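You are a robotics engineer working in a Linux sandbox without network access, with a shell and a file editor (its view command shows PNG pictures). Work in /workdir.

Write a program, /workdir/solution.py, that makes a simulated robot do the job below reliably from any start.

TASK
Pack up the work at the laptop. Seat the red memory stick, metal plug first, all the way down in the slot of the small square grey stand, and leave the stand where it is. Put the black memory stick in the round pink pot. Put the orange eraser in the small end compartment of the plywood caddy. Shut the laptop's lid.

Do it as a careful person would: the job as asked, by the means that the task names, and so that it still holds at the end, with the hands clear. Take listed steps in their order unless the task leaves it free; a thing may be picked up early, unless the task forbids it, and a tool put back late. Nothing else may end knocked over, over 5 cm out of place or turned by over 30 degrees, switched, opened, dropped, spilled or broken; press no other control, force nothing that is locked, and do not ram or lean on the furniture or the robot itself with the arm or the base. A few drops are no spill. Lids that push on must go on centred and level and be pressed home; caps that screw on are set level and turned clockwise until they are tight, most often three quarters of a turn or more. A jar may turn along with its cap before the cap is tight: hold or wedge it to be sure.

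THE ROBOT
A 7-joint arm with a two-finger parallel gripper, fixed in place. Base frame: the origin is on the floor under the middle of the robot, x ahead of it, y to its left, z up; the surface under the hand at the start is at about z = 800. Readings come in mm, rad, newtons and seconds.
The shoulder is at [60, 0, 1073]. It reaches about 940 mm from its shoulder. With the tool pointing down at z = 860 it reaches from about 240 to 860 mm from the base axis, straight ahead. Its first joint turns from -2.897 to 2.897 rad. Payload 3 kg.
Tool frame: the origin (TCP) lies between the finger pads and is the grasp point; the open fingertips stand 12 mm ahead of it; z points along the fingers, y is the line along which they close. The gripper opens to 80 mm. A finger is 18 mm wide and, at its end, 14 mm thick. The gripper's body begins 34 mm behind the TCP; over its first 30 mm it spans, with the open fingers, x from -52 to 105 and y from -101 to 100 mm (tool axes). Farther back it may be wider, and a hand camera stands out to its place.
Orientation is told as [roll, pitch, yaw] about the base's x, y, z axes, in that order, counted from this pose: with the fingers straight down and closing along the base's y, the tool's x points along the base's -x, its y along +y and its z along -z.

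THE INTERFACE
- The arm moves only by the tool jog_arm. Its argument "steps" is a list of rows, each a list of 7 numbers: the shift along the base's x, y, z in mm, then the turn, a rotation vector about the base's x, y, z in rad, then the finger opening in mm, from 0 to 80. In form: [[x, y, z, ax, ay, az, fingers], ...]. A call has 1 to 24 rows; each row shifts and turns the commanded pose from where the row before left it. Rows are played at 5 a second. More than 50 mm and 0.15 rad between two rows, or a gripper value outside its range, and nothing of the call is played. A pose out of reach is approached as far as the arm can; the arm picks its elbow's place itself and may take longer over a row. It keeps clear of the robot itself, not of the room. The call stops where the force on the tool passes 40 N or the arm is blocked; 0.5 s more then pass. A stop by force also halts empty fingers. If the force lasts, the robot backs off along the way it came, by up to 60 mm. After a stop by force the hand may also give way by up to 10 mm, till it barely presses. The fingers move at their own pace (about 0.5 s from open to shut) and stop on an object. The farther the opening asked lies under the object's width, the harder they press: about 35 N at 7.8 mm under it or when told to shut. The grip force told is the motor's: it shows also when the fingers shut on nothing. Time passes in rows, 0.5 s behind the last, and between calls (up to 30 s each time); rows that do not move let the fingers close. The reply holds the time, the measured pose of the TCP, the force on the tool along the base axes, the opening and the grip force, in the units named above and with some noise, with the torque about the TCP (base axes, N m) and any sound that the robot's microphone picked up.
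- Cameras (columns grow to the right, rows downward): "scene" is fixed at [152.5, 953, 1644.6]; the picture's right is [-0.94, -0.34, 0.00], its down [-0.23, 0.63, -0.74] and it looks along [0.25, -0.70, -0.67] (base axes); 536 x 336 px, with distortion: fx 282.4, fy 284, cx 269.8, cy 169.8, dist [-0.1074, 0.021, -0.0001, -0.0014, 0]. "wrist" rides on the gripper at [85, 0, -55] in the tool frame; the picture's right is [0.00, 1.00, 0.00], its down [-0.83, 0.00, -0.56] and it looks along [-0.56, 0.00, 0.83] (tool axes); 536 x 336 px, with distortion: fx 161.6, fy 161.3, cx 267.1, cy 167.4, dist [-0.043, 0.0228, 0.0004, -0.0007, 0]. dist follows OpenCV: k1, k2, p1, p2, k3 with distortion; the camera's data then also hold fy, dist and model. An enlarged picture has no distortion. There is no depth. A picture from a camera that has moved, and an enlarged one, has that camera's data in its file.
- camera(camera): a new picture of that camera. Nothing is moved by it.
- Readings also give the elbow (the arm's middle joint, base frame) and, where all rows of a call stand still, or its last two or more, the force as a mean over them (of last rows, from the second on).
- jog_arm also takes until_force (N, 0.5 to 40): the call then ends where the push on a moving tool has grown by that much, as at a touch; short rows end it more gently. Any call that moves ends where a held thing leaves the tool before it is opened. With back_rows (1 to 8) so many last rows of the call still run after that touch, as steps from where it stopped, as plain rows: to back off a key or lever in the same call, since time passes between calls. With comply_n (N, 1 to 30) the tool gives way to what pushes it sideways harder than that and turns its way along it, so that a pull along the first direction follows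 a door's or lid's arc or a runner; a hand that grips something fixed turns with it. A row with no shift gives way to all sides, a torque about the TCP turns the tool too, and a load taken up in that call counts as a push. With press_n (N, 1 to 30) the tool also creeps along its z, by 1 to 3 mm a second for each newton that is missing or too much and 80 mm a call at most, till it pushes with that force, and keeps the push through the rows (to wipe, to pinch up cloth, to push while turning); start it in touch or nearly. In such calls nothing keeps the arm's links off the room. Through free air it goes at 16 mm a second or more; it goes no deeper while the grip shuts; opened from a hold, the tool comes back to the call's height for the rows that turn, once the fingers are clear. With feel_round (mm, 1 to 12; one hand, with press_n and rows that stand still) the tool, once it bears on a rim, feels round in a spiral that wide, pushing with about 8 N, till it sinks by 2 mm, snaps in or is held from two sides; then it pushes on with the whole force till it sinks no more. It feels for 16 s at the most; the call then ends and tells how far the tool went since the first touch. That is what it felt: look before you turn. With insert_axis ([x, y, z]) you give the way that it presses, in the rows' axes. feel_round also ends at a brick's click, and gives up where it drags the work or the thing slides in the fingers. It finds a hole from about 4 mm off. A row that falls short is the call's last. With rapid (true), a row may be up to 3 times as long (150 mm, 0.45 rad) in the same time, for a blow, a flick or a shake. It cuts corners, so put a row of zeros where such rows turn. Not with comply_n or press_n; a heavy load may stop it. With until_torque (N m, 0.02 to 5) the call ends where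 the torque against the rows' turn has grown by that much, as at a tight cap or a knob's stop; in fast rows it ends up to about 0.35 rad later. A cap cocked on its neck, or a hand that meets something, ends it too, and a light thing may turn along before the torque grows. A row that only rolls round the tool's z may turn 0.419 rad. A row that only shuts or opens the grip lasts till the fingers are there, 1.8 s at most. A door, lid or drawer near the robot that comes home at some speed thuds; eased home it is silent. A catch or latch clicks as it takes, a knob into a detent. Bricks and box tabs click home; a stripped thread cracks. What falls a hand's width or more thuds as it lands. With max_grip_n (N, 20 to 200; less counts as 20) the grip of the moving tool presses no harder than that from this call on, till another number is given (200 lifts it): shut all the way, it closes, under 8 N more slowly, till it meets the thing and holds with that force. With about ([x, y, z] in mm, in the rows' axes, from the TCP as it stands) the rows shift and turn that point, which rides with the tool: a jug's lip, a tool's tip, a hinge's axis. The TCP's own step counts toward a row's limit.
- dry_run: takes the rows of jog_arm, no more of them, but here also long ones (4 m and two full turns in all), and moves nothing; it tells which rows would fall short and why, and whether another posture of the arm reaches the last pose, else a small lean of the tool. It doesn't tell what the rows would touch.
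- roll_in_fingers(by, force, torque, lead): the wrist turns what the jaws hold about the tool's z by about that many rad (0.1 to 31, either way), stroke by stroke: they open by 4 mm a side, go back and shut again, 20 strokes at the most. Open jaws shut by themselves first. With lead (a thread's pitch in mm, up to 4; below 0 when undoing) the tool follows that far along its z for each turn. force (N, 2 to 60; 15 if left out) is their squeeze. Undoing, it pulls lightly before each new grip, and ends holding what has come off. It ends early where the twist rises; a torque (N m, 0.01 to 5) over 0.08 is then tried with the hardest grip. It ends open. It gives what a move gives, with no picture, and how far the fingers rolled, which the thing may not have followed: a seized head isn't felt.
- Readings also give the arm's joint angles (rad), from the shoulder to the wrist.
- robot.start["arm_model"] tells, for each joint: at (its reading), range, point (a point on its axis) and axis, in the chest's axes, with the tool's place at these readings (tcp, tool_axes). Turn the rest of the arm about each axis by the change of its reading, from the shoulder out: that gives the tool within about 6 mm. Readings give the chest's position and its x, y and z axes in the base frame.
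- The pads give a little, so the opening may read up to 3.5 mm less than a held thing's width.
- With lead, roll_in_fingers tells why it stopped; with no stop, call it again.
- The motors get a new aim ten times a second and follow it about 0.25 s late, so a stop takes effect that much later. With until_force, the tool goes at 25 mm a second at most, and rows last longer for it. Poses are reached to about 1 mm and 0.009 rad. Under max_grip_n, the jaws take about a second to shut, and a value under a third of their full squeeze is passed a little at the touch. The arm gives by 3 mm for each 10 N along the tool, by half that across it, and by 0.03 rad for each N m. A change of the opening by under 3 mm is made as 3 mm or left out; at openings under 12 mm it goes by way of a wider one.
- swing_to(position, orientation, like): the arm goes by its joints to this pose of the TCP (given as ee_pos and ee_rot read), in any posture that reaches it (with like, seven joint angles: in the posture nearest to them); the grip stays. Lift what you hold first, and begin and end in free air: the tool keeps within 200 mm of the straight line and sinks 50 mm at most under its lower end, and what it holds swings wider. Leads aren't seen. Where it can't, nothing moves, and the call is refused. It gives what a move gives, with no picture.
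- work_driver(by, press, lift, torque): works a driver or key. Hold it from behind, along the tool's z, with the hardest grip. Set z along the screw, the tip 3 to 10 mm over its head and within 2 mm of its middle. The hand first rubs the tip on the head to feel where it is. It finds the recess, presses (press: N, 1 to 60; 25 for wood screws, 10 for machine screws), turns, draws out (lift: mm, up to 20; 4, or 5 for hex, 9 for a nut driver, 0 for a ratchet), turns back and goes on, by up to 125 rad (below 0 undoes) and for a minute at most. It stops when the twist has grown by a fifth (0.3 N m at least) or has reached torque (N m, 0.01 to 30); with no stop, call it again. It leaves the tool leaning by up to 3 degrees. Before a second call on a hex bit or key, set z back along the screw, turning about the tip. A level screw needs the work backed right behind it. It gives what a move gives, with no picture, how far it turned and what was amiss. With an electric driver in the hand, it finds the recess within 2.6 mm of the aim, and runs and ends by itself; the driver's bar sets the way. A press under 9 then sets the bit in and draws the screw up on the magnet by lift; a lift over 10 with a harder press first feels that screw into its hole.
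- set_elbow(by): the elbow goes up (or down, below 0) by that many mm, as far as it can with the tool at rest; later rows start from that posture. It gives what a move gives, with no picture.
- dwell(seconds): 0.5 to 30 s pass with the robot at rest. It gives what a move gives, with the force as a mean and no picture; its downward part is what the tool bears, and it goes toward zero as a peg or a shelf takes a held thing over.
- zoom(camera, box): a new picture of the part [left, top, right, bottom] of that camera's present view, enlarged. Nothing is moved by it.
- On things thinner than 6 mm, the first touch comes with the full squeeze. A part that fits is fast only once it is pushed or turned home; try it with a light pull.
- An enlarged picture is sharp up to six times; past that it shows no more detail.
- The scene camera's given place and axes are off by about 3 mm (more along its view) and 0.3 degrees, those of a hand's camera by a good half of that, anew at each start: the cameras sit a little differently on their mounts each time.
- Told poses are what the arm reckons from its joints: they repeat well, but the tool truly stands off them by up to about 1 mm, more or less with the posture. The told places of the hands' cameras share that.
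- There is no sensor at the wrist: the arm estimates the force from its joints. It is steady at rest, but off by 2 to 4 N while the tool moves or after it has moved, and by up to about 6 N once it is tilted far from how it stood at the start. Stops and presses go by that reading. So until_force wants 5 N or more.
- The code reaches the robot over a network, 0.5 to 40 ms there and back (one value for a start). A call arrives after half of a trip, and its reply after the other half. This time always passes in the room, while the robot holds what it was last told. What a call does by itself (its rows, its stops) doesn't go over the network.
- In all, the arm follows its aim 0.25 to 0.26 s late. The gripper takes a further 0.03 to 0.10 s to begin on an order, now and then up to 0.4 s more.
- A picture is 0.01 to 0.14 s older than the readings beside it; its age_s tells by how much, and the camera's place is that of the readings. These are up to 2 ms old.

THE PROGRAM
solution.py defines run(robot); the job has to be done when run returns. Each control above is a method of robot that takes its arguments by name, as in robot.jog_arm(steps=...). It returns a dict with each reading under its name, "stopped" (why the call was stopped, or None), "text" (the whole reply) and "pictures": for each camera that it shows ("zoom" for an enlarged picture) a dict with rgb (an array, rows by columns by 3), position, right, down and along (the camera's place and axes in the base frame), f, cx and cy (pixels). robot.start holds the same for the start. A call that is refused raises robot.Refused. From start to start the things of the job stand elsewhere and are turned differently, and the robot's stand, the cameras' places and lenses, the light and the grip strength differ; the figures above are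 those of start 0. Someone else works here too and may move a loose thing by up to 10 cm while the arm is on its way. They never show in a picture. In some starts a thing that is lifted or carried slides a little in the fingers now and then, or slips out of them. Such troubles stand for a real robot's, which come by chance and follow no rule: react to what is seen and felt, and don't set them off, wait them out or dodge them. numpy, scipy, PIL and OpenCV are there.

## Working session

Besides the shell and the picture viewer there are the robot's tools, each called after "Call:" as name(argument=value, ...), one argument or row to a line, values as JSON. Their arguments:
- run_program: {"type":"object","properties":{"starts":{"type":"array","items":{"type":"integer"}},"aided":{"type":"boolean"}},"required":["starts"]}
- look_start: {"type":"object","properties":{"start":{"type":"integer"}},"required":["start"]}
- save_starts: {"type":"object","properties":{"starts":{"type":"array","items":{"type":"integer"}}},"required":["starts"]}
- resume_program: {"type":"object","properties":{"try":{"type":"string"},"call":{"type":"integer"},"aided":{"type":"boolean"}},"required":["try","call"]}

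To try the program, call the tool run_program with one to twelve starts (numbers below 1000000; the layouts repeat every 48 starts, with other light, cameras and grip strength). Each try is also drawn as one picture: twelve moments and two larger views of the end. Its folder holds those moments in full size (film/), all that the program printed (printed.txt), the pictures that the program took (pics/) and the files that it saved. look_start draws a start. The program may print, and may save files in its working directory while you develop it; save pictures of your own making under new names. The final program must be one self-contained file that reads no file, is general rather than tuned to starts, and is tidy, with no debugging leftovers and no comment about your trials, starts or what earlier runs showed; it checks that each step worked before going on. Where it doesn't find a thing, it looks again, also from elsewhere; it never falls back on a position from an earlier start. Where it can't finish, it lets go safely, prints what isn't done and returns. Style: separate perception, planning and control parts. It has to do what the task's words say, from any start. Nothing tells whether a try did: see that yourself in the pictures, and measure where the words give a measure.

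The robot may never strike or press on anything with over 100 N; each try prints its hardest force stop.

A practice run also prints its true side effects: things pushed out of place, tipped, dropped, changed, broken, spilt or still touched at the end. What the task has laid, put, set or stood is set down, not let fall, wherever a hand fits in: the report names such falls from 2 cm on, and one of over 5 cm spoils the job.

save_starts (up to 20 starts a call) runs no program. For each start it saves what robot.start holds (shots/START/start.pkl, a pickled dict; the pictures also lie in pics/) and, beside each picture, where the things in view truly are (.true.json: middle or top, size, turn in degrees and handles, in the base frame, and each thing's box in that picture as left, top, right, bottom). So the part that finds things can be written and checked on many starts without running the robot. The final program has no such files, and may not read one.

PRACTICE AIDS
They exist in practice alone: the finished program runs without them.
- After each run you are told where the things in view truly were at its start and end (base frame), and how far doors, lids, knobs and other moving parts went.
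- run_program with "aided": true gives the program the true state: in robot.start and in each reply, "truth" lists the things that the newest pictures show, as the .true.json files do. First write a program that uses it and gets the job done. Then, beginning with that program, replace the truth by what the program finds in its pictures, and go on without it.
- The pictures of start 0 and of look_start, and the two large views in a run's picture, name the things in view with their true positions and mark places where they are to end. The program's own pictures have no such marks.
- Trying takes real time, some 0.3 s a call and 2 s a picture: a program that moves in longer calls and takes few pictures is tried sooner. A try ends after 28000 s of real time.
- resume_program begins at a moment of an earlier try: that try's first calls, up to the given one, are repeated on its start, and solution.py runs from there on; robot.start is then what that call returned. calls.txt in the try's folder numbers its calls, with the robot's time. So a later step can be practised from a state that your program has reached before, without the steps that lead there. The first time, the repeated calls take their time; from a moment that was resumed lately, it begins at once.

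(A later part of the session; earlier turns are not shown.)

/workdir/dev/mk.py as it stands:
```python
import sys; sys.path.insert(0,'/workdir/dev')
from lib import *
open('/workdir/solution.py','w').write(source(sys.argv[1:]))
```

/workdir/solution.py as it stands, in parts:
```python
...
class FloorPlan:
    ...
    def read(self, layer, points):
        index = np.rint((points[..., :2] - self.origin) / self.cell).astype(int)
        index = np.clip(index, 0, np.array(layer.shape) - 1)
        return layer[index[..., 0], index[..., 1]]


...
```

Call:
run_program(
  starts=[129,130,131,132,133,134,135,144,145,146,147,155],
  aided=true,
)

```text
start 129: the program ran to its end; ended at 244 s after 166 calls; force stops 0; side effects: none; picture: runs/048_start129/film.png
truly, at the start (base frame, mm): red memory stick middle [238.0, 322.0, 804.0], turned -45.0 degrees; memory stick stand middle [252.0, 199.0, 808.0], turned -174.0 degrees; memory stick middle [139.0, 393.0, 804.0], turned -45.0 degrees; printed pot middle [271.0, 400.0, 822.0], turned 27.0 degrees; eraser middle [526.0, 423.0, 806.0], turned -37.0 degrees; plywood caddy middle [617.0, 639.0, 833.0], turned 151.0 degrees; laptop lid middle [684.0, 209.0, 919.0], turned to 100.0 degrees (shut 0.0, open 125.0); laptop middle [595.0, 119.0, 805.0], turned -45.0 degrees; clean print sheet middle [384.0, 532.0, 801.0], turned -45.0 degrees
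truly, at the end (base frame, mm): red memory stick middle [251.0, 202.0, 830.0], turned 6.0 degrees; memory stick stand middle [251.0, 202.0, 808.0], turned -174.0 degrees; printed pot middle [271.0, 399.0, 822.0], turned 27.0 degrees; eraser middle [509.0, 681.0, 810.0], turned -31.0 degrees; plywood caddy middle [617.0, 639.0, 833.0], turned 151.0 degrees; laptop lid middle [595.0, 119.0, 813.0], turned to -0.0 degrees (shut 0.0, open 125.0); laptop middle [595.0, 119.0, 805.0], turned -45.0 degrees
truly, parts that move: laptop lid turns from 0 (shut) to 125 (open) degrees: 100 at the start, -0 to 100 on the way, -0 at the end; pliers handle turns from 0 (shut) to 28 (open) degrees: 0 at the start, 0 to 0 on the way, 0 at the end
done

start 130: the program ran to its end; ended at 269 s after 170 calls; force stops 0; side effects: eraser was let fall 2 cm into its place; picture: runs/048_start130/film.png
truly, at the start (base frame, mm): red memory stick middle [379.0, 181.0, 804.0], turned -45.0 degrees; memory stick stand middle [692.0, 243.0, 808.0], turned -5.0 degrees; memory stick middle [280.0, 252.0, 804.0], turned -45.0 degrees; printed pot middle [228.0, 414.0, 822.0], turned -52.0 degrees; eraser middle [564.0, 118.0, 806.0], turned 37.0 degrees; plywood caddy middle [733.0, 510.0, 833.0], turned 149.0 degrees; laptop lid middle [826.0, 67.0, 919.0], turned to 100.0 degrees (shut 0.0, open 125.0); clean print sheet middle [525.0, 391.0, 801.0], turned -45.0 degrees; sponge middle [375.0, 488.0, 816.0]
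truly, at the end (base frame, mm): red memory stick middle [695.0, 245.0, 830.0], turned -5.0 degrees; memory stick stand middle [694.0, 245.0, 808.0], turned -5.0 degrees; printed pot middle [229.0, 412.0, 822.0], turned -52.0 degrees; eraser middle [626.0, 552.0, 810.0], turned -31.0 degrees; plywood caddy middle [733.0, 510.0, 833.0], turned 149.0 degrees; laptop lid middle [736.0, -22.0, 813.0], turned to -0.0 degrees (shut 0.0, open 125.0); laptop middle [736.0, -22.0, 805.0], turned -45.0 degrees
truly, parts that move: laptop lid turns from 0 (shut) to 125 (open) degrees: 100 at the start, -0 to 100 on the way, -0 at the end; pliers handle turns from 0 (shut) to 28 (open) degrees: 0 at the start, 0 to 0 on the way, 0 at the end
done

start 131: the program ran to its end; ended at 221 s after 149 calls; force stops 0; side effects: eraser was let fall 2 cm into its place; picture: runs/048_start131/film.png
truly, at the start (base frame, mm): red memory stick middle [344.0, 217.0, 804.0], turned -45.0 degrees; memory stick stand middle [522.0, 229.0, 808.0], turned -26.0 degrees; memory stick middle [245.0, 287.0, 804.0], turned -45.0 degrees; printed pot middle [334.0, 357.0, 822.0], turned 80.0 degrees; eraser middle [627.0, 254.0, 806.0], turned -128.0 degrees; plywood caddy middle [685.0, 561.0, 833.0], turned -64.0 degrees; laptop lid middle [790.0, 103.0, 919.0], turned to 100.0 degrees (shut 0.0, open 125.0)
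truly, at the end (base frame, mm): red memory stick middle [524.0, 229.0, 830.0], turned -26.0 degrees; memory stick stand middle [524.0, 229.0, 808.0], turned -26.0 degrees; memory stick middle [337.0, 348.0, 829.0], turned 43.0 degrees; printed pot middle [334.0, 357.0, 822.0], turned 80.0 degrees; eraser middle [719.0, 451.0, 810.0], turned -67.0 degrees; plywood caddy middle [685.0, 561.0, 833.0], turned -64.0 degrees; laptop lid middle [701.0, 13.0, 813.0], turned to -0.0 degrees (shut 0.0, open 125.0); laptop middle [701.0, 13.0, 805.0], turned -45.0 degrees
truly, parts that move: laptop lid turns from 0 (shut) to 125 (open) degrees: 100 at the start, -0 to 100 on the way, -0 at the end; pliers handle turns from 0 (shut) to 28 (open) degrees: 0 at the start, 0 to 0 on the way, 0 at the end
done

start 132: the program ran to its end; ended at 233 s after 152 calls; force stops 0; side effects: none; picture: runs/048_start132/film.png
truly, at the start (base frame, mm): red memory stick middle [308.0, 252.0, 804.0], turned -45.0 degrees; memory stick stand middle [373.0, 103.0, 808.0], turned -24.0 degrees; memory stick middle [209.0, 323.0, 804.0], turned -45.0 degrees; printed pot middle [75.0, 572.0, 822.0], turned -104.0 degrees; eraser middle [372.0, 304.0, 806.0], turned 104.0 degrees; plywood caddy middle [714.0, 507.0, 833.0], turned 140.0 degrees; laptop lid middle [755.0, 138.0, 919.0], turned to 100.0 degrees (shut 0.0, open 125.0)
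truly, at the end (base frame, mm): red memory stick middle [374.0, 103.0, 830.0], turned -24.0 degrees; memory stick stand middle [373.0, 103.0, 808.0], turned -24.0 degrees; memory stick middle [66.0, 570.0, 828.0], turned -85.0 degrees; printed pot middle [75.0, 572.0, 822.0], turned -105.0 degrees; eraser middle [614.0, 564.0, 810.0], turned 139.0 degrees; plywood caddy middle [714.0, 507.0, 833.0], turned 140.0 degrees; laptop lid middle [665.0, 48.0, 813.0], turned to -0.0 degrees (shut 0.0, open 125.0); laptop middle [665.0, 48.0, 805.0], turned -45.0 degrees
truly, parts that move: laptop lid turns from 0 (shut) to 125 (open) degrees: 100 at the start, -0 to 100 on the way, -0 at the end; pliers handle turns from 0 (shut) to 28 (open) degrees: 0 at the start, 0 to 0 on the way, 0 at the end; spray cleaner trigger turns from 0 (shut) to 20 (open) degrees: -0 at the start, -0 to -0 on the way, -0 at the end
done

start 133: the program ran to its end; ended at 251 s after 164 calls; force stops 0; side effects: eraser was let fall 3 cm into its place; picture: runs/048_start133/film.png
truly, at the start (base frame, mm): red memory stick middle [238.0, 322.0, 804.0], turned -45.0 degrees; memory stick stand middle [368.0, 170.0, 808.0], turned 148.0 degrees; memory stick middle [139.0, 393.0, 804.0], turned -45.0 degrees; printed pot middle [44.0, 460.0, 822.0], turned 109.0 degrees; eraser middle [315.0, 316.0, 806.0], turned 7.0 degrees; plywood caddy middle [618.0, 614.0, 833.0], turned -55.0 degrees; laptop lid middle [684.0, 209.0, 919.0], turned to 100.0 degrees (shut 0.0, open 125.0); sponge middle [233.0, 629.0, 816.0]
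truly, at the end (base frame, mm): red memory stick middle [369.0, 172.0, 830.0], turned -32.0 degrees; memory stick stand middle [368.0, 172.0, 808.0], turned 148.0 degrees; printed pot middle [45.0, 459.0, 822.0], turned 110.0 degrees; eraser middle [672.0, 513.0, 810.0], turned 123.0 degrees; plywood caddy middle [618.0, 614.0, 833.0], turned -55.0 degrees; laptop lid middle [594.0, 119.0, 813.0], turned to -0.0 degrees (shut 0.0, open 125.0); laptop middle [594.0, 119.0, 805.0], turned -45.0 degrees
truly, parts that move: laptop lid turns from 0 (shut) to 125 (open) degrees: 100 at the start, -0 to 100 on the way, -0 at the end; pliers handle turns from 0 (shut) to 28 (open) degrees: 0 at the start, 0 to 0 on the way, 0 at the end
done

start 134: the program ran to its end; ended at 281 s after 180 calls; force stops 0; side effects: eraser was let fall 2 cm into its place; picture: runs/048_start134/film.png
truly, at the start (base frame, mm): red memory stick middle [96.0, 464.0, 804.0], turned -45.0 degrees; memory stick stand middle [175.0, 274.0, 808.0], turned 52.0 degrees; memory stick middle [-3.0, 535.0, 804.0], turned -45.0 degrees; printed pot middle [7.0, 427.0, 822.0], turned -177.0 degrees; eraser middle [452.0, 598.0, 806.0], turned 39.0 degrees; plywood caddy middle [445.0, 832.0, 833.0], turned -44.0 degrees; laptop lid middle [543.0, 350.0, 919.0], turned to 100.0 degrees (shut 0.0, open 125.0)
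truly, at the end (base frame, mm): red memory stick middle [174.0, 276.0, 830.0], turned 52.0 degrees; memory stick stand middle [174.0, 276.0, 808.0], turned 52.0 degrees; memory stick middle [-4.0, 426.0, 829.0], turned -46.0 degrees; printed pot middle [5.0, 427.0, 822.0], turned -178.0 degrees; eraser middle [525.0, 750.0, 810.0], turned -84.0 degrees; plywood caddy middle [445.0, 832.0, 833.0], turned -44.0 degrees; laptop lid middle [453.0, 260.0, 813.0], turned to -0.0 degrees (shut 0.0, open 125.0); laptop middle [453.0, 260.0, 805.0], turned -45.0 degrees
truly, parts that move: laptop lid turns from 0 (shut) to 125 (open) degrees: 100 at the start, -0 to 100 on the way, -0 at the end; pliers handle turns from 0 (shut) to 28 (open) degrees: 0 at the start, 0 to 0 on the way, 0 at the end
done

start 135: the program ran to its end; ended at 330 s after 226 calls; force stops 0; side effects: none; picture: runs/048_start135/film.png
truly, at the start (base frame, mm): red memory stick middle [379.0, 181.0, 804.0], turned -45.0 degrees; memory stick stand middle [406.0, 69.0, 808.0], turned -45.0 degrees; memory stick middle [280.0, 252.0, 804.0], turned -45.0 degrees; printed pot middle [213.0, 291.0, 822.0], turned -180.0 degrees; eraser middle [584.0, 208.0, 806.0], turned 19.0 degrees; plywood caddy middle [774.0, 489.0, 833.0], turned 135.0 degrees; laptop lid middle [826.0, 67.0, 919.0], turned to 100.0 degrees (shut 0.0, open 125.0)
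truly, at the end (base frame, mm): red memory stick middle [407.0, 69.0, 830.0], turned -45.0 degrees; memory stick stand middle [407.0, 70.0, 808.0], turned -45.0 degrees; memory stick middle [207.0, 283.0, 829.0], turned -35.0 degrees; printed pot middle [213.0, 290.0, 822.0], turned -180.0 degrees; eraser middle [692.0, 576.0, 835.0], turned -122.0 degrees; plywood caddy middle [774.0, 489.0, 833.0], turned 135.0 degrees; laptop lid middle [736.0, -23.0, 813.0], turned to -0.0 degrees (shut 0.0, open 125.0); laptop middle [736.0, -23.0, 805.0], turned -45.0 degrees
truly, parts that move: laptop lid turns from 0 (shut) to 125 (open) degrees: 100 at the start, -0 to 100 on the way, -0 at the end; pliers handle turns from 0 (shut) to 28 (open) degrees: 0 at the start, 0 to 0 on the way, 0 at the end
done

start 144: the program ran to its end; ended at 230 s after 153 calls; force stops 0; side effects: eraser was let fall 2 cm into its place; picture: runs/048_start144/film.png
truly, at the start (base frame, mm): red memory stick middle [346.0, 310.0, 804.0], turned -90.0 degrees; memory stick stand middle [351.0, 156.0, 808.0], turned 12.0 degrees; memory stick middle [326.0, 430.0, 804.0], turned -90.0 degrees; printed pot middle [307.0, 589.0, 822.0], turned -47.0 degrees; eraser middle [664.0, 174.0, 806.0], turned 14.0 degrees; plywood caddy middle [838.0, 163.0, 833.0], turned -88.0 degrees; laptop lid middle [581.0, -86.0, 919.0], turned to 100.0 degrees (shut 0.0, open 125.0); laptop middle [454.0, -86.0, 805.0], turned -90.0 degrees
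truly, at the end (base frame, mm): red memory stick middle [352.0, 157.0, 830.0], turned -168.0 degrees; memory stick stand middle [351.0, 157.0, 808.0], turned 12.0 degrees; printed pot middle [304.0, 588.0, 822.0], turned -46.0 degrees; eraser middle [827.0, 49.0, 810.0], turned -89.0 degrees; plywood caddy middle [838.0, 163.0, 833.0], turned -88.0 degrees; laptop lid middle [454.0, -86.0, 813.0], turned to -0.0 degrees (shut 0.0, open 125.0); laptop middle [454.0, -86.0, 805.0], turned -90.0 degrees
truly, parts that move: laptop lid turns from 0 (shut) to 125 (open) degrees: 100 at the start, -0 to 100 on the way, -0 at the end; pliers handle turns from 0 (shut) to 28 (open) degrees: 0 at the start, 0 to 0 on the way, 0 at the end
done

start 145: the program ran to its end; ended at 495 s after 340 calls; force stops 0; side effects: none; picture: runs/048_start145/film.png
truly, at the start (base frame, mm): red memory stick middle [238.0, 252.0, 804.0], turned -45.0 degrees; memory stick stand middle [518.0, 274.0, 808.0], turned 126.0 degrees; memory stick middle [138.0, 323.0, 804.0], turned -45.0 degrees; printed pot middle [249.0, 342.0, 822.0], turned -142.0 degrees; eraser middle [539.0, 376.0, 806.0], turned -152.0 degrees; plywood caddy middle [617.0, 618.0, 833.0], turned -45.0 degrees; laptop lid middle [684.0, 138.0, 919.0], turned to 100.0 degrees (shut 0.0, open 125.0)
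truly, at the end (base frame, mm): red memory stick middle [518.0, 272.0, 830.0], turned -55.0 degrees; memory stick stand middle [517.0, 272.0, 808.0], turned 126.0 degrees; memory stick middle [243.0, 330.0, 829.0], turned -30.0 degrees; printed pot middle [249.0, 340.0, 822.0], turned -143.0 degrees; eraser middle [681.0, 534.0, 834.0], turned -68.0 degrees; plywood caddy middle [619.0, 620.0, 833.0], turned -44.0 degrees; laptop lid middle [594.0, 48.0, 813.0], turned to -0.0 degrees (shut 0.0, open 125.0); laptop middle [594.0, 48.0, 805.0], turned -45.0 degrees
truly, parts that move: laptop lid turns from 0 (shut) to 125 (open) degrees: 100 at the start, -0 to 100 on the way, -0 at the end; pliers handle turns from 0 (shut) to 28 (open) degrees: 0 at the start, 0 to 0 on the way, 0 at the end
done

start 146: the program ran to its end; ended at 292 s after 194 calls; force stops 0; side effects: eraser was let fall 3 cm into its place; picture: runs/048_start146/film.png
truly, at the start (base frame, mm): red memory stick middle [308.0, 181.0, 804.0], turned -45.0 degrees; memory stick stand middle [462.0, 178.0, 808.0], turned 170.0 degrees; memory stick middle [209.0, 252.0, 804.0], turned -45.0 degrees; printed pot middle [25.0, 419.0, 822.0], turned 68.0 degrees; eraser middle [596.0, 449.0, 806.0], turned -55.0 degrees; plywood caddy middle [759.0, 470.0, 833.0], turned 134.0 degrees; laptop lid middle [755.0, 67.0, 919.0], turned to 100.0 degrees (shut 0.0, open 125.0)
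truly, at the end (base frame, mm): red memory stick middle [464.0, 179.0, 830.0], turned -10.0 degrees; memory stick stand middle [464.0, 179.0, 808.0], turned 170.0 degrees; printed pot middle [33.0, 414.0, 822.0], turned 65.0 degrees; eraser middle [678.0, 542.0, 810.0], turned -152.0 degrees; plywood caddy middle [759.0, 470.0, 833.0], turned 134.0 degrees; laptop lid middle [665.0, -23.0, 813.0], turned to -0.0 degrees (shut 0.0, open 125.0); laptop middle [665.0, -23.0, 805.0], turned -45.0 degrees
truly, parts that move: laptop lid turns from 0 (shut) to 125 (open) degrees: 100 at the start, -0 to 100 on the way, -0 at the end; pliers handle turns from 0 (shut) to 28 (open) degrees: 0 at the start, 0 to 0 on the way, 0 at the end; spray cleaner trigger turns from 0 (shut) to 20 (open) degrees: -0 at the start, -0 to -0 on the way, -0 at the end
done

start 147: the program ran to its end; ended at 341 s after 235 calls; force stops 0; side effects: none; picture: runs/048_start147/film.png
truly, at the start (base frame, mm): red memory stick middle [273.0, 216.0, 804.0], turned -45.0 degrees; memory stick stand middle [350.0, 23.0, 808.0], turned 117.0 degrees; memory stick middle [174.0, 287.0, 804.0], turned -45.0 degrees; printed pot middle [84.0, 339.0, 822.0], turned 49.0 degrees; eraser middle [607.0, 443.0, 806.0], turned -52.0 degrees; plywood caddy middle [653.0, 582.0, 833.0], turned -45.0 degrees; laptop lid middle [720.0, 102.0, 919.0], turned to 100.0 degrees (shut 0.0, open 125.0); laptop middle [630.0, 13.0, 805.0], turned -45.0 degrees
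truly, at the end (base frame, mm): red memory stick middle [352.0, 22.0, 830.0], turned -63.0 degrees; memory stick stand middle [352.0, 22.0, 808.0], turned 117.0 degrees; printed pot middle [84.0, 335.0, 822.0], turned 50.0 degrees; eraser middle [714.0, 497.0, 835.0], turned -71.0 degrees; plywood caddy middle [653.0, 582.0, 833.0], turned -45.0 degrees; laptop lid middle [630.0, 13.0, 813.0], turned to -0.0 degrees (shut 0.0, open 125.0); laptop middle [630.0, 13.0, 805.0], turned -45.0 degrees
truly, parts that move: laptop lid turns from 0 (shut) to 125 (open) degrees: 100 at the start, -0 to 100 on the way, -0 at the end; pliers handle turns from 0 (shut) to 28 (open) degrees: 0 at the start, 0 to 0 on the way, 0 at the end
done

start 155: the program ran to its end; ended at 331 s after 196 calls; force stops 0; side effects: none; picture: runs/048_start155/film.png
truly, at the start (base frame, mm): red memory stick middle [346.0, 10.0, 804.0], turned -90.0 degrees; memory stick stand middle [293.0, -173.0, 808.0], turned -77.0 degrees; memory stick middle [326.0, 130.0, 804.0], turned -90.0 degrees; printed pot middle [329.0, 424.0, 822.0], turned -108.0 degrees; eraser middle [518.0, -167.0, 806.0], turned 131.0 degrees; plywood caddy middle [789.0, -199.0, 833.0], turned -2.0 degrees; laptop lid middle [581.0, -386.0, 919.0], turned to 100.0 degrees (shut 0.0, open 125.0); clean print sheet middle [598.0, 55.0, 801.0], turned -90.0 degrees; sponge middle [560.0, 230.0, 816.0]
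truly, at the end (base frame, mm): red memory stick middle [294.0, -173.0, 830.0], turned -77.0 degrees; memory stick stand middle [294.0, -173.0, 808.0], turned -77.0 degrees; printed pot middle [330.0, 424.0, 822.0], turned -108.0 degrees; eraser middle [918.0, -190.0, 835.0], turned 176.0 degrees; plywood caddy middle [789.0, -199.0, 833.0], turned -2.0 degrees; laptop lid middle [454.0, -386.0, 813.0], turned to -0.0 degrees (shut 0.0, open 125.0); laptop middle [454.0, -386.0, 805.0], turned -90.0 degrees
truly, parts that move: laptop lid turns from 0 (shut) to 125 (open) degrees: 100 at the start, -0 to 100 on the way, -0 at the end; pliers handle turns from 0 (shut) to 28 (open) degrees: 0 at the start, 0 to 0 on the way, 0 at the end; spray cleaner trigger turns from 0 (shut) to 20 (open) degrees: -0 at the start, -0 to -0 on the way, -0 at the end
done
```

```bash
cd /workdir && python3 dev/sum.py 048 | head -150; wc -l src/*.py
```

```text
== 048_start129 tries 1 [244|166] END [] cpu 28.72
   [174|125] MOVED eraser [526.0, 423.0, 806.0] [554.0, 382.0, 806.0]
   [174|126] v034_confirms_eraser DOUBT
   [174|126] put_eraser NOWAY the eraser has been moved 
   [176|127] MOVED eraser [555.0, 380.0, 806.0] [577.0, 348.0, 806.0]
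   [180|131] v036_inspect_eraser NONE
== 048_start130 tries 1 [269|170] END [] cpu 28.73
   [187|125] MOVED eraser [564.0, 118.0, 806.0] [515.0, 98.0, 806.0]
   [187|126] v034_confirms_eraser DOUBT
   [187|126] put_eraser NOWAY the eraser has been moved 
   [199|134] v036_inspect_eraser NONE
== 048_start131 tries 1 [221|149] END [] cpu 25.1
== 048_start132 tries 1 [233|152] END [] cpu 25.15
== 048_start133 tries 1 [251|164] END [] cpu 26.44
   [31|26] v013_inspect_caddy err [-2.3, -4.7, 0.0] 0.1
   [132|95] plan_black_into_pot NOWAY the hand has no room
   [132|95] plan_relocation cost 2+1 gaps 16 15 mid z 5
   [186|131] v035_inspect_caddy err [-3.4, -4.1, 0.0] -0.3
== 048_start134 tries 1 [281|180] END [] cpu 32.93
   [56|45] plan_red_upright NOWAY the hand has no room
   [56|45] plan_relocation cost 0+1 gaps 17 43 mid z 5
   [208|141] v036_confirms_eraser DOUBT
   [208|141] put_eraser NOWAY the eraser has been moved 
   [226|152] v039_confirms_eraser DOUBT
== 048_start135 tries 3 [330|226] END [] cpu 32.54
   [118|91] seat_red_stick NOWAY the stand is not where it was 
   [131|99] STOP jog_arm stopped in row 3: the held thing left the tool; the commanded pose is now the measured one [0.2, 1.1, 0.1] [0.28, 0.03, 0.06, 2.6, -0.0, 0.51, -0.83
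   [133|101] v028_inspect_red NONE
   [203|152] plan_black_into_pot NOWAY the hand has no room
   [203|152] plan_relocation cost 2+1 gaps 13 15 mid z 5
== 048_start144 tries 1 [230|153] END [] cpu 24.71
   [230|153] v038_inspect_laptop_ err [2.7, -4.9, 0.0] -0.2 lid 0.0
== 048_start145 tries 1 [495|340] END [] cpu 53.58
   [53|44] plan_red_upright NOWAY the hand has no room
   [53|44] plan_relocation cost 3+1 gaps 7 32 mid z 5
   [89|67] STOP swing_to the held thing left the tool; the commanded pose is now the measured one [-1.4, 0.1, 1.2] [0.79, -0.0, -0.34, 2.74, 0.92, 0.8, -1.38] [0.75, 0.05, -
   [89|67] seat_red_stick NOWAY the red stick slipped out of the fingers 
   [93|70] v023_inspect_red NONE
   [134|96] v027_inspect_red err [1.6, 2.8, 0.0] -179.8
   [134|96] plan_red_upright NOWAY the hand has no room
   [134|96] plan_relocation cost 3+1 gaps 17 41 mid z 5
   [158|111] v029_inspect_red err [2.9, 2.3, 0.0] -179.6
   [180|124] STOP swing_to the held thing left the tool; the commanded pose is now the measured one [1.2, 2.2, 0.7] [0.6, 0.28, 0.1, 2.22, -0.2, 1.31, -2.14] [0.59, 0.37, 0.
   [180|124] seat_red_stick NOWAY the red stick slipped out of the fingers 
   [184|127] v031_inspect_red NONE
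   [229|158] seat_red_stick NOWAY the red stick slipped out of the fingers 
   [230|159] STOP swing_to the held thing left the tool; the commanded pose is now the measured one [0.4, -0.2, -0.5] [0.77, -0.11, -0.26, 2.8, 0.79, 0.39, -1.8] [0.77, -0.1
   ... 23
== 048_start146 tries 1 [292|194] END [] cpu 29.75
   [63|50] plan_red_upright NOWAY the hand has no room
   [63|50] plan_relocation cost 2+1 gaps 45 40 mid z 5
   [158|113] plan_black_into_pot cost 9+9 gaps 8 55 mid z 47
   [182|128] MOVED printed pot [25.0, 419.0, 822.0] [33.0, 414.0, 822.0]
   [202|142] plan_eraser_into_caddy NOWAY the hand has no room
   [202|142] plan_relocation cost 4+3 gaps 9 14 mid z 7
   [209|145] MOVED eraser [596.0, 449.0, 806.0] [577.0, 505.0, 806.0]
   [210|147] v036_confirms_eraser DOUBT
   [210|147] put_eraser NOWAY the eraser has been moved 
   [218|153] v038_inspect_eraser NONE
== 048_start147 tries 2 [340|235] END [] cpu 38.13
   [55|45] plan_red_upright NOWAY the hand has no room
   [55|45] plan_relocation cost 2+1 gaps 45 40 mid z 5
   [160|117] plan_black_into_pot NOWAY the hand has no room
   [160|117] plan_relocation cost 2+1 gaps 11 22 mid z 5
   [171|123] STOP swing_to the held thing left the tool; the commanded pose is now the measured one [-1.1, -0.1, -0.2] [1.06, -0.01, 0.06, 2.69, 0.18, 0.89, 0.2] [1.07, 0.1,
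   [171|123] put_black_stick NOWAY the black stick slipped out of the fingers 
   [185|140] plan_black_into_pot NOWAY the hand has no room
   [185|140] plan_relocation cost 2+1 gaps 15 23 mid z 5
   [242|180] plan_eraser_into_caddy NOWAY the hand has no room
   [242|180] plan_relocation cost 4+2 gaps 18 38 mid z 7
== 048_start155 tries 1 [331|196] END [] cpu 59.13
   [52|41] plan_red_upright NOWAY the hand has no room
   [52|41] plan_relocation cost 2+1 gaps 35 32 mid z 5
   [144|102] plan_black_into_pot NOWAY the hand has no room
   [144|102] plan_relocation cost 2+1 gaps 45 40 mid z 5
   [207|140] plan_eraser_into_caddy cost 1+21 gaps 16 4 mid z 52
   [207|140] plan_relocation cost 0+1 gaps 30 43 mid z 7
   [250|162] plan_eraser_into_caddy cost 0+22 gaps 16 5 mid z 55
   [331|196] v046_inspect_laptop_ err [3.4, -5.0, 0.0] -0.2 lid 0.0
   145 src/10_head.py
   130 src/20_robot.py
   153 src/30_things.py
   165 src/40_view.py
   147 src/41_fit.py
   100 src/42_room.py
   355 src/43_things.py
   727 src/50_plan.py
   104 src/60_arm.py
   104 src/61_hand.py
   145 src/62_scout.py
   109 src/63_seat.py
   155 src/70_job.py
  2539 total
```

```bash
cd /workdir && python3 dev/sum.py 048 60 | sed -n '/start145/,/start146/p' | cut -c1-260
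```

```text
== 048_start145 tries 1 [495|340] END [] cpu 53.58
   [53|44] plan_red_upright NOWAY the hand has no room
   [53|44] plan_relocation cost 3+1 gaps 7 32 mid z 5
   [89|67] STOP swing_to the held thing left the tool; the commanded pose is now the measured one [-1.4, 0.1, 1.2] [0.79, -0.0, -0.34, 2.74, 0.92, 0.8, -1.38] [0.75, 0.05, -
   [89|67] seat_red_stick NOWAY the red stick slipped out of the fingers 
   [93|70] v023_inspect_red NONE
   [134|96] v027_inspect_red err [1.6, 2.8, 0.0] -179.8
   [134|96] plan_red_upright NOWAY the hand has no room
   [134|96] plan_relocation cost 3+1 gaps 17 41 mid z 5
   [158|111] v029_inspect_red err [2.9, 2.3, 0.0] -179.6
   [180|124] STOP swing_to the held thing left the tool; the commanded pose is now the measured one [1.2, 2.2, 0.7] [0.6, 0.28, 0.1, 2.22, -0.2, 1.31, -2.14] [0.59, 0.37, 0.
   [180|124] seat_red_stick NOWAY the red stick slipped out of the fingers 
   [184|127] v031_inspect_red NONE
   [229|158] seat_red_stick NOWAY the red stick slipped out of the fingers 
   [230|159] STOP swing_to the held thing left the tool; the commanded pose is now the measured one [0.4, -0.2, -0.5] [0.77, -0.11, -0.26, 2.8, 0.79, 0.39, -1.8] [0.77, -0.1
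   [234|163] v039_inspect_red NONE
   [238|166] v040_inspect_red NONE
   [270|192] v049_inspect_red NONE
   [272|194] v050_inspect_red NONE
   [281|199] v051_inspect_red err [-0.3, -2.3, 0.0] 4.0
   [318|225] pushed 12.2 None
   [339|241] STOP swing_to the held thing left the tool; the commanded pose is now the measured one [0.9, -1.7, -0.7] [1.28, -0.19, 0.1, 2.98, 0.05, 0.35, 0.55] [1.24, -0.04
   [339|241] put_black_stick NOWAY the black stick slipped out of the fingers 
   [408|293] put_eraser NOWAY the hand met something on its way in 
   ... 23
== 048_start146 tries 1 [292|194] END [] cpu 29.75
```

```bash
cd /workdir && cat src/70_job.py src/63_seat.py src/61_hand.py src/60_arm.py
```

```text
# ======================================================================================
# The job
# ======================================================================================

class Job:
    """Each step looks at how things stand and does what is next; it tells True once it has seen its result."""
    ROUNDS = 16

    def __init__(self, robot):
        self.arm, self.scene = Arm(robot), Scene()
        self.hand = Hand(self.arm, self.scene)
        self.scout, self.seater = Scout(self.hand), Seater(self.hand)
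        self.relocated = set()

    def run(self):
        """Tells what is not done, and why."""
        steps = {"the red stick is not seated in its stand": self.seat_red_stick,
                 "the black stick is not in the pot": self.put_black_stick,
                 "the eraser is not in the caddy's end compartment": self.put_eraser,
                 "the laptop's lid is not shut": self.shut_lid}
        try:
            self.scout.survey()
        except NoWay as reason:
            return [f"{what}: {reason}" for what in steps]
        reasons = {what: self.persist(step) for what, step in steps.items()}
        return [f"{what}: {reason}" for what, reason in reasons.items() if reason]

    def persist(self, step):
        """Repeats a step until it is done. Tells why it isn't, or None."""
        reasons = ["its result was not seen"]
        for _ in range(self.ROUNDS):
            try:
                if step():
                    return None
            except (Setback, ValueError, IndexError) as reason:
                reasons.append(str(reason))
                self.free_hand()
                if reasons.count(reasons[-1]) >= {NotFound: 2, NoWay: 5}.get(type(reason), 8):
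                    break
        return reasons[-1]

    def free_hand(self):
        for _ in range(3):
            with suppress(Setback):
                return self.hand.get_empty()
        if self.hand.load:
            with suppress(Setback):
                self.hand.give_up_load()

    # ----- carrying -----

    def approach(self, name, reach, opening):
        self.arm.set_opening(opening)
        self.hand.travel(reach)
        if not self.scout.confirms(name):
            raise Setback(f"the {name} has been moved")

    def pick(self, transfer):
        self.approach(transfer.load.shape.name, transfer.pick, open_for(transfer.load.width))
        self.hand.take(transfer.pick, transfer.load)

    def draw_out(self, shape):
        reach, shift = plan_drag(self.scene, shape, self.arm.joints)
        self.approach(shape.name, reach, 0)
        self.hand.drag(shape.name, reach, shift)

    def pick_for(self, shape, plan, fair_cost):
        """Picks a thing up for a transfer, and tells the place planned. If it lies badly for that, it is only
        moved to a better spot, and None is told."""
        transfer = relocation = None
        with suppress(NoWay):
            transfer = plan(self.scene, self.arm.joints)
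        if transfer is None or (transfer.cost > fair_cost and shape.name not in self.relocated):
            with suppress(NoWay):
                relocation = plan_relocation(self.scene, shape, self.arm.joints)
        if transfer is None and relocation is None:
            self.draw_out(shape)
            return None
        self.pick(relocation or transfer)
        if relocation:
            self.hand.set_down(relocation.place)
            self.relocated.add(shape.name)
            return None
        return transfer.place

    def bring_to(self, name, place, plan_place):
        """Carries the load to above a thing, following that thing if it has been moved. Tells the place."""
        for _ in range(4):
            self.hand.travel(place)
            if self.scout.confirms(name):
                return place
            self.scout.inspect(name)
            place = plan_place(self.scene, self.hand.load, self.arm.joints)
        raise NoWay(f"the {name} doesn't stay in its place")

    def put_into(self, container, shape, plan, plan_place, fair_cost, extra_opening):
        self.scout.inspect(container)
        self.scout.inspect(shape.name)
        place = self.pick_for(shape, plan, fair_cost)
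        if place:
            place = self.bring_to(container, place, plan_place)
            self.hand.move_in(place, slack=10)
            self.hand.let_go(place, self.hand.load.width + extra_opening)

    # ----- the steps -----

    def seat_red_stick(self):
        stick = self.scout.inspect(RED_STICK.name)
        if not is_upright(stick):
            place = self.pick_for(RED_STICK, plan_red_upright, 22)
            if place:
                self.hand.set_down(place)
            return False
        stand = self.scout.inspect("stand")
        if norm((stick.p - stand.p)[:2]) < 6 and self.seater.press_home():
            return True
        transfer = plan_red_into_stand(self.scene, self.arm.joints)
        self.pick(transfer)
        self.seater.insert(self.bring_to("stand", transfer.place, plan_seat))
        return self.seater.is_home() or self.seater.press_home()

    def put_black_stick(self):
        if self.scout.sees_inside(BLACK_STICK.name, "pot", POT_HEIGHT * UP, 45, stick_in_pot):
            return True
        self.put_into("pot", BLACK_STICK, plan_black_into_pot, plan_into_pot, 22, POT_RELEASE)
        return False

    def put_eraser(self):
        mouth = np.r_[np.mean(COMPARTMENT, 0), CADDY_HEIGHT]
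        if self.scout.sees_inside(ERASER.name, "caddy", mouth, 65, eraser_in_caddy):
            return True
        self.put_into("caddy", ERASER, plan_eraser_into_caddy, plan_into_caddy, 20, CADDY_RELEASE)
        return False

    def shut_lid(self):
        self.scout.inspect_laptop()
        reach, arc = plan_shut_lid(self.scene, self.arm.joints)
        self.arm.set_opening(0)
        self.hand.travel(reach)
        self.hand.move_in(reach, slack=3)
        swept = self.arm.follow(arc[:-1])
        if swept:
            self.arm.line(arc[-1].shifted(-8 * UP), step=0.7, until_force=14)
            self.scene.lid_angle = 0.0
        pressed_down = swept and self.arm.tool.p[2] - arc[-1].p[2] < 3.5
        self.arm.shift(60 * UP)
        self.scout.inspect_laptop()
        return pressed_down and self.scene.lid_angle < rad(8)


def run(robot):
    undone = Job(robot).run()
    print("Not done: " + "; ".join(undone) if undone else "The job is done.")


class Seater:
    """Puts the red stick's plug into the slot. The arm doesn't place as finely as the slot asks, so the stick is
    leaned: one corner of its plug dips into the slot, is drawn against the slot's corner, and guides the rest in."""
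    INSETS = (1.4, 1.9, 0.9) * 2      # how far inside the slot's corner the plug's is aimed, try by try
    ENTERED, HOME = 1.3, 10.6

    def __init__(self, hand):
        self.hand, self.arm, self.scene = hand, hand.arm, hand.scene

    def insert(self, reach):
        """From above the stand, with the stick in the hand; it ends with the hand empty, above the stand again."""
        self.arm.sounds = ""
        try:
            top = self._feel_top(reach)
            for inset in self.INSETS:
                self._lean_in(SLOT_CORNERS[reach.index], inset)
                if top - self.arm.tool.p[2] > self.ENTERED:
                    break
            else:
                raise NoWay("the plug doesn't go into the slot")
        except Setback:
            self.hand.move_out(reach)
            raise
        self._push_in(top)
        self.hand.let_go(reach, open_for(self.hand.load.width))
        self.scene.put(RED_STICK.name, seated_stick(self.scene.poses["stand"]))

    def _feel_top(self, reach):
        """Rests the plug on the stand just beyond the slot, as the camera sees it. Tells the tool's height there."""
        stand = self.scene.poses["stand"]
        beyond = -9 * stand.R[:, 1] * np.sign(stand.R[:, 1] @ reach.tool.R[:, 0])
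        above = reach.tool.shifted(beyond + (PLUG_LENGTH + 9) * UP)
        free = self.arm.line(above, step=8, until_force=8) and self.arm.shift(-18 * UP, step=1, until_force=6)
        self.hand.check_hold()
        if free:
            raise NoWay("the stand is not under the plug")
        return self.arm.tool.p[2]

    def _lean_in(self, corner, inset):
        """From a touch on the stand's top, one try at the slot; it ends with the plug resting, in the slot or not."""
        stand = self.scene.poses["stand"]
        sight = sight_plug(self.arm.close_up(stand.p, 36), stand, self.hand.load.in_tool)
        if sight is None:
            raise NoWay("the stand is not where it was")
        stand, tip = sight
        self.scene.put("stand", Pose.flat(*stand.p[:2], TABLE + STAND_HEIGHT, stand.yaw))
        tool_in_tip = Pose.flat(*tip.p, stand.yaw + wrap(tip.yaw - stand.yaw, np.pi)).inverse() @ self.arm.aim

        def go(past, height, lean=1.0, **options):
            """Tells the height that the corner got to."""
            goal = stand @ corner_first(corner, past, height, lean) @ tool_in_tip
            self.arm.line(goal, **options)
            return height + self.arm.aim.p[2] - goal.p[2]

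        self.arm.shift(4 * UP)
        go(-inset, 3, step=4)
        height = go(-inset, -2, step=1, until_force=6)
        go(0.7, height - 0.1, step=1)
        height = go(1.1, min(height - 0.3, -2), step=0.7, until_force=7)
        go(0.7, height, lean=0, step=1)
        self.arm.shift(-6 * UP, step=1, until_force=6)
        self.hand.check_hold()

    def _push_in(self, top):
        """Pushes harder and harder until the plug has gone all the way."""
        for force in (15, 24, 32):
            lowest = top - PLUG_LENGTH - force * ARM_GIVE
            self.arm.shift((lowest - self.arm.aim.p[2]) * UP, step=1, until_force=force)
            if top - self.arm.tool.p[2] > self.HOME:
                return

    def _depth_seen(self):
        """How deep the plug is in, or None if the picture doesn't tell."""
        near = self.scene.poses["stand"].p
        view = self.arm.close_up(near + 10 * UP, 46)
        stand = find_plugged_stand(view, near, 30)
        if stand is None:
            return None
        self.scene.put("stand", stand)
        self.scene.put(RED_STICK.name, seated_stick(stand))
        return plug_depth(view, stand)

    def is_home(self, depth_felt=0.0):
        """Two of three signs have to agree: the plug's snap, its depth as seen, and its depth as felt by a press."""
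        signs = ["snap" in self.arm.sounds, (self._depth_seen() or 0) > self.HOME, depth_felt > self.HOME - 1]
        return sum(signs) >= 2

    def press_home(self):
        """Presses a stick that stands over the slot all the way down. Tells False if it hasn't entered the slot."""
        reach = plan_push(self.scene, self.arm.joints)
        self.arm.set_opening(0)
        self.hand.travel(reach)
        planned_for, depth = self.scene.poses["stand"], self._depth_seen()
        if depth is not None and depth < self.ENTERED:
            return False
        reach = replace(reach, tool=reach.tool.shifted(self.scene.poses["stand"].p - planned_for.p))
        for force in (28, 36):
            self.arm.line(reach.entry)
            self.arm.line(reach.tool.shifted(-(2 + force * ARM_GIVE) * UP), step=1.5, until_force=force)
            depth_felt = PLUG_LENGTH - (self.arm.tool.p[2] - reach.tool.p[2])
            self.hand.move_out(reach)
            missed = depth_felt > PLUG_LENGTH + 3
            if self.is_home(0.0 if missed else depth_felt):
                return True
            if missed:
                raise NoWay("the red stick is not under the fingers")
        raise NoWay("the red stick doesn't go all the way down")


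class Hand:
    """Takes the tool through the scene, picks things up and lets go of them, and knows what it holds."""

    def __init__(self, arm, scene):
        self.arm, self.scene, self.load = arm, scene, None

    def space(self):
        return Space(self.scene, self.arm.width, self.load)

    def check_hold(self):
        """Notes the loss of a thing that has slipped out."""
        if self.load and self.arm.width < self.load.width - 5:
            name, self.load = self.load.shape.name, None
            self.scene.leads[name] = [self.arm.tool.p]
            raise Setback(f"the {name} slipped out of the fingers")

    def travel(self, reach):
        """Goes to where the straight way into a pose begins."""
        for joints in in_short_legs([self.arm.joints] + self.space().route(self.arm.joints, reach.joints)):
            arrived = self.arm.swing(joints)
            self.check_hold()
            if not arrived:
                self.scene.barred.append(joints)
                raise NoWay("the arm didn't get through")

    def move_in(self, reach, slack, short_by=0.0):
        """Goes feelingly down the straight way into a pose. A touch within the slack of its end counts as arrival,
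        and is told by False."""
        goal = reach.tool.shifted(short_by * UP)
        arrived = self.arm.line(goal, step=6, until_force=8)
        self.check_hold()
        if not arrived and norm(self.arm.tool.p - goal.p) > slack:
            self.move_out(reach)
            raise NoWay("the hand met something on its way in")
        return arrived

    def move_out(self, reach):
        """Leaves by the way in, wherever along it the tool has got."""
        way = unit(reach.way_out)
        rest = (reach.entry.p - self.arm.aim.p) @ way
        if not self.arm.shift(rest * way, step=8, until_force=12):
            self.arm.line(reach.entry, step=4)
        self.check_hold()

    def take(self, reach, load):
        """From the beginning of the way in: grips a thing and lifts it."""
        if not self.move_in(reach, slack=3.5):
            self.arm.shift(1.2 * UP)
        self.arm.set_opening(0)
        if not -3.5 < self.arm.width - load.width < 2:
            self.arm.set_opening(open_for(load.width))
            self.move_out(reach)
            raise NoWay(f"the jaws didn't close on the {load.shape.name}")
        self.load = load
        del self.scene.poses[load.shape.name]
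        self.arm.line(reach.entry)
        self.check_hold()

    def let_go(self, reach, opening):
        """Eases the jaws open and leaves. Tells the pose in which the thing was let go."""
        pose = self.arm.tool @ self.load.in_tool
        self.scene.leads[self.load.shape.name], self.load = [pose.p], None
        self.arm.set_opening(min(self.arm.width + 3, opening))
        self.arm.set_opening(opening)
        self.move_out(reach)
        return pose

    def set_down(self, reach):
        """Lowers the load until the bench bears it, and lets go."""
        name = self.load.shape.name
        self.travel(reach)
        if self.move_in(reach, slack=8, short_by=6):
            self.arm.shift(-16 * UP, step=1, until_force=5)
        self.check_hold()
        self.scene.put(name, self.let_go(reach, open_for(self.load.width)))

    def drag(self, name, reach, shift):
        """From the beginning of the way in: presses a fingertip on a thing and draws it over the bench."""
        if self.move_in(reach, slack=8, short_by=4):
            self.arm.shift(-10 * UP, step=1, until_force=6)
        self.arm.shift(-6 * ARM_GIVE * UP)
        touched, pose = self.arm.tool.p, self.scene.poses[name]
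        self.arm.shift(shift, step=5, until_force=20)
        self.scene.put(name, pose.shifted((self.arm.tool.p - touched) * [1, 1, 0]))
        self.scene.leads[name].append(pose.p)
        self.arm.shift(reach.way_out)

    def get_empty(self):
        """Sets down whatever is held on a free spot of the bench."""
        self.check_hold()
        if self.load:
            held_by_its_end = abs(self.load.in_tool.R[2, 0]) > 0.75 and self.load.shape is not ERASER
            plan = plan_stand_up if held_by_its_end else plan_lay_down
            self.set_down(plan(self.scene, self.load, self.arm.joints))

    def give_up_load(self):
        """The last resort: lowers the load where the hand is, until something bears it, and lets go."""
        above = self.arm.aim
        self.arm.shift((TABLE - above.p[2]) * UP, step=5, until_force=5)
        self.arm.set_opening(min(self.arm.width + 10, WIDE_OPEN))
        self.scene.leads[self.load.shape.name], self.load = [self.arm.tool.p], None
        self.arm.line(above, until_force=12)


# ======================================================================================
# Control
# ======================================================================================

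class Arm:
    """The robot's controls. It keeps track of the commanded pose, from which all rows are counted."""
    ROWS_IN_CALL, TURN_IN_ROW = 24, 0.1

    def __init__(self, robot):
        self.robot, self.sounds = robot, ""
        self._read(robot.start)
        self.aim, self.opening = self.tool, self.width
        first = self.picture("wrist")
        self.lens, self.camera_offset, self.wood = Lens.of(first), np.zeros(3), wood_colour([first])

    def _read(self, reply):
        attitude = Rotation.from_euler("xyz", reply["ee_rot"]).as_matrix() @ TOOL_DOWN
        self.tool = Pose(np.array(reply["ee_pos"], float), attitude)
        self.joints = np.array(reply["joint angles"], float)
        self.width = float(reply["width"])

    def _call(self, control, **arguments):
        try:
            reply = getattr(self.robot, control)(**arguments)
        except self.robot.Refused as refusal:
            raise NoWay(f"the robot refused to move ({refusal})")
        if "ee_pos" in reply:
            self._read(reply)
        self.sounds += str(reply.get("heard") or "")
        return reply

    def follow(self, path, **options):
        """Plays one row for each pose of the path. Tells whether the tool got to its end."""
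        for begin in range(0, len(path.p), self.ROWS_IN_CALL):
            part = path[begin:begin + self.ROWS_IN_CALL]
            places, attitudes = np.vstack([self.aim.p, part.p]), np.concatenate([self.aim.R[None], part.R])
            turns = rotvec(attitudes[1:] @ np.swapaxes(attitudes[:-1], 1, 2))
            rows = np.c_[np.diff(places, axis=0), turns, np.full(len(turns), self.opening)]
            reply = self._call("jog_arm", steps=rows.tolist(), **options)
            if reply["stopped"]:
                on_line = "on the row's line" in reply["stopped"]
                self.aim = nearest_on(Pose(places, attitudes), self.tool.p) if on_line else self.tool
                return False
            self.aim = part[-1]
        return True

    def line(self, goal, step=15.0, **options):
        """Goes straight to a pose. Tells whether the tool got there."""
        distance, angle = self.aim.gap(goal)
        rows = int(np.ceil(max(distance / step, angle / self.TURN_IN_ROW, 1)))
        return self.follow(self.aim.towards(goal, np.arange(1, rows + 1) / rows), **options)

    def shift(self, by, step=15.0, **options):
        return self.line(self.aim.shifted(by), step, **options)

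    def rest(self, rows=2):
        self.follow(self.aim.towards(self.aim, np.zeros(rows)))

    def set_opening(self, opening):
        if abs(opening - self.opening) > 0.5:
            self.opening = float(opening)
            self.rest(3)

    def swing(self, joints):
        """Goes to a nearby posture, by rows if a swing is refused. Tells whether the arm got there."""
        tool, _ = arm_frames(joints)
        angles = Rotation.from_matrix(tool.R @ TOOL_DOWN).as_euler("xyz")
        try:
            reply = self._call("swing_to", position=tool.p.tolist(), orientation=angles.tolist(), like=joints.tolist())
        except NoWay:
            way = np.linspace(self.joints, joints, 2 + int(np.abs(joints - self.joints).sum() / 0.045))
            return self.follow(arm_frames(way[1:])[0]) and np.abs(self.joints - joints).max() < 0.35
        self.aim = self.tool if reply["stopped"] else tool
        return not reply["stopped"]

    def picture(self, camera):
        return self._call("camera", camera=camera)["pictures"][camera]

    def calibrate(self, shots):
        """Learns the hand camera's offset and colours from wide pictures, each with the fingers' opening."""
        self.wood = wood_colour([picture for picture, _ in shots])
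        offsets = [camera_offset(View(*shot)) for shot in shots if shot[1] > WIDE_OPEN / 2]
        self.camera_offset = np.median(offsets or [self.camera_offset], 0)

    def view(self, picture, opening):
        return View(picture, opening, self.camera_offset, self.wood)

    def photo(self):
        return self.view(self.picture("wrist"), self.width)

    def close_up(self, point, radius):
        """An enlarged picture from the hand's camera that shows this much round a point."""
        box = self.lens.window((self.tool @ CAMERA_IN_TOOL).local(point), radius)
        return self.view(self._call("zoom", camera="wrist", box=box.tolist())["pictures"]["zoom"], self.width)


def nearest_on(path, point):
    """The pose on a path that lies nearest to a point."""
    steps = np.diff(path.p, axis=0)
    shares = np.clip(dot(point - path.p[:-1], steps) / np.maximum(dot(steps, steps), 1e-9), 0, 1)
    k = norm(path.p[:-1] + shares[:, None] * steps - point).argmin()
    return path[k].towards(path[k + 1], shares[k:k + 1])[0]
```

```bash
cd /workdir && grep -n "NOWAY\|STOP\|MOVED\|NONE\|DOUBT\|END" runs/048_start145/printed.txt | cut -c1-200 | tail -40; ls runs/048_start145 | head -20
```

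```text
calls.txt
film
film.png
log.txt
pics
printed.txt
solution.py
v001_init_.pkl
v002_survey_.pkl
v003_survey_.pkl
v004_sweep_.pkl
v005_sweep_.pkl
v006_sweep_.pkl
v007_sweep_.pkl
v008_sweep_.pkl
v009_sweep_.pkl
v010_sweep_.pkl
v011_sweep_.pkl
v012_inspect_laptop_.pkl
v013_inspect_caddy.pkl
```

```bash
cd /workdir && python3 dev/mk.py && awk 'length>120' solution.py | wc -l && wc -l solution.py && python3 -c "import ast;ast.parse(open('solution.py').read())" && grep -n "open(\|truth\|print(\|import " solution.py; python3 -m pyflakes solution.py 2>&1 | head
```

```text
0
2539 solution.py
9:from contextlib import suppress
10:from dataclasses import dataclass, field, replace
11:from functools import cached_property
12:from itertools import product
14:import cv2
15:import numpy as np
16:from scipy import ndimage
17:from scipy.optimize import least_squares
18:from scipy.sparse.csgraph import dijkstra
19:from scipy.spatial.transform import Rotation
1449:        def is_open(a, b):
1453:        if not self.load and is_open(start, goal):
1484:                tested[leg] = is_open(*nodes[list(leg)])
2539:    print("Not done: " + "; ".join(undone) if undone else "The job is done.")
python3.13: No module named pyflakes
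```

```bash
cd /workdir && grep -n "NOWAY\|STOP\|MOVED\|NONE\|DOUBT\|END" runs/048_start145/log.txt | cut -c1-200 | tail -22; cat runs/048_start145/printed.txt | tail -5
```

```text
11:[53|44] plan_red_upright NOWAY the hand has no room
16:[89|67] STOP swing_to the held thing left the tool; the commanded pose is now the measured one [-1.4, 0.1, 1.2] [0.79, -0.0, -0.34, 2.74, 0.92, 0.8, -1.38] [0.75, 0.05, -0.34, 2.67, 0.86, 0.94, -0.
17:[89|67] seat_red_stick NOWAY the red stick slipped out of the fingers 
18:[93|70] v023_inspect_red NONE
23:[134|96] plan_red_upright NOWAY the hand has no room
28:[180|124] STOP swing_to the held thing left the tool; the commanded pose is now the measured one [1.2, 2.2, 0.7] [0.6, 0.28, 0.1, 2.22, -0.2, 1.31, -2.14] [0.59, 0.37, 0.13, 2.13, -0.26, 1.45, -1.5
29:[180|124] seat_red_stick NOWAY the red stick slipped out of the fingers 
30:[184|127] v031_inspect_red NONE
37:[229|158] seat_red_stick NOWAY the red stick slipped out of the fingers 
38:[230|159] STOP swing_to the held thing left the tool; the commanded pose is now the measured one [0.4, -0.2, -0.5] [0.77, -0.11, -0.26, 2.8, 0.79, 0.39, -1.8] [0.77, -0.11, -0.26, 2.8, 0.79, 0.39, 
39:[234|163] v039_inspect_red NONE
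40:[238|166] v040_inspect_red NONE
41:[270|192] v049_inspect_red NONE
42:[272|194] v050_inspect_red NONE
58:[339|241] STOP swing_to the held thing left the tool; the commanded pose is now the measured one [0.9, -1.7, -0.7] [1.28, -0.19, 0.1, 2.98, 0.05, 0.35, 0.55] [1.24, -0.04, 0.06, 2.71, 0.02, 0.7, 0.
59:[339|241] put_black_stick NOWAY the black stick slipped out of the fingers 
71:[408|293] put_eraser NOWAY the hand met something on its way in 
81:[495|340] END [] cpu 53.58
done
```

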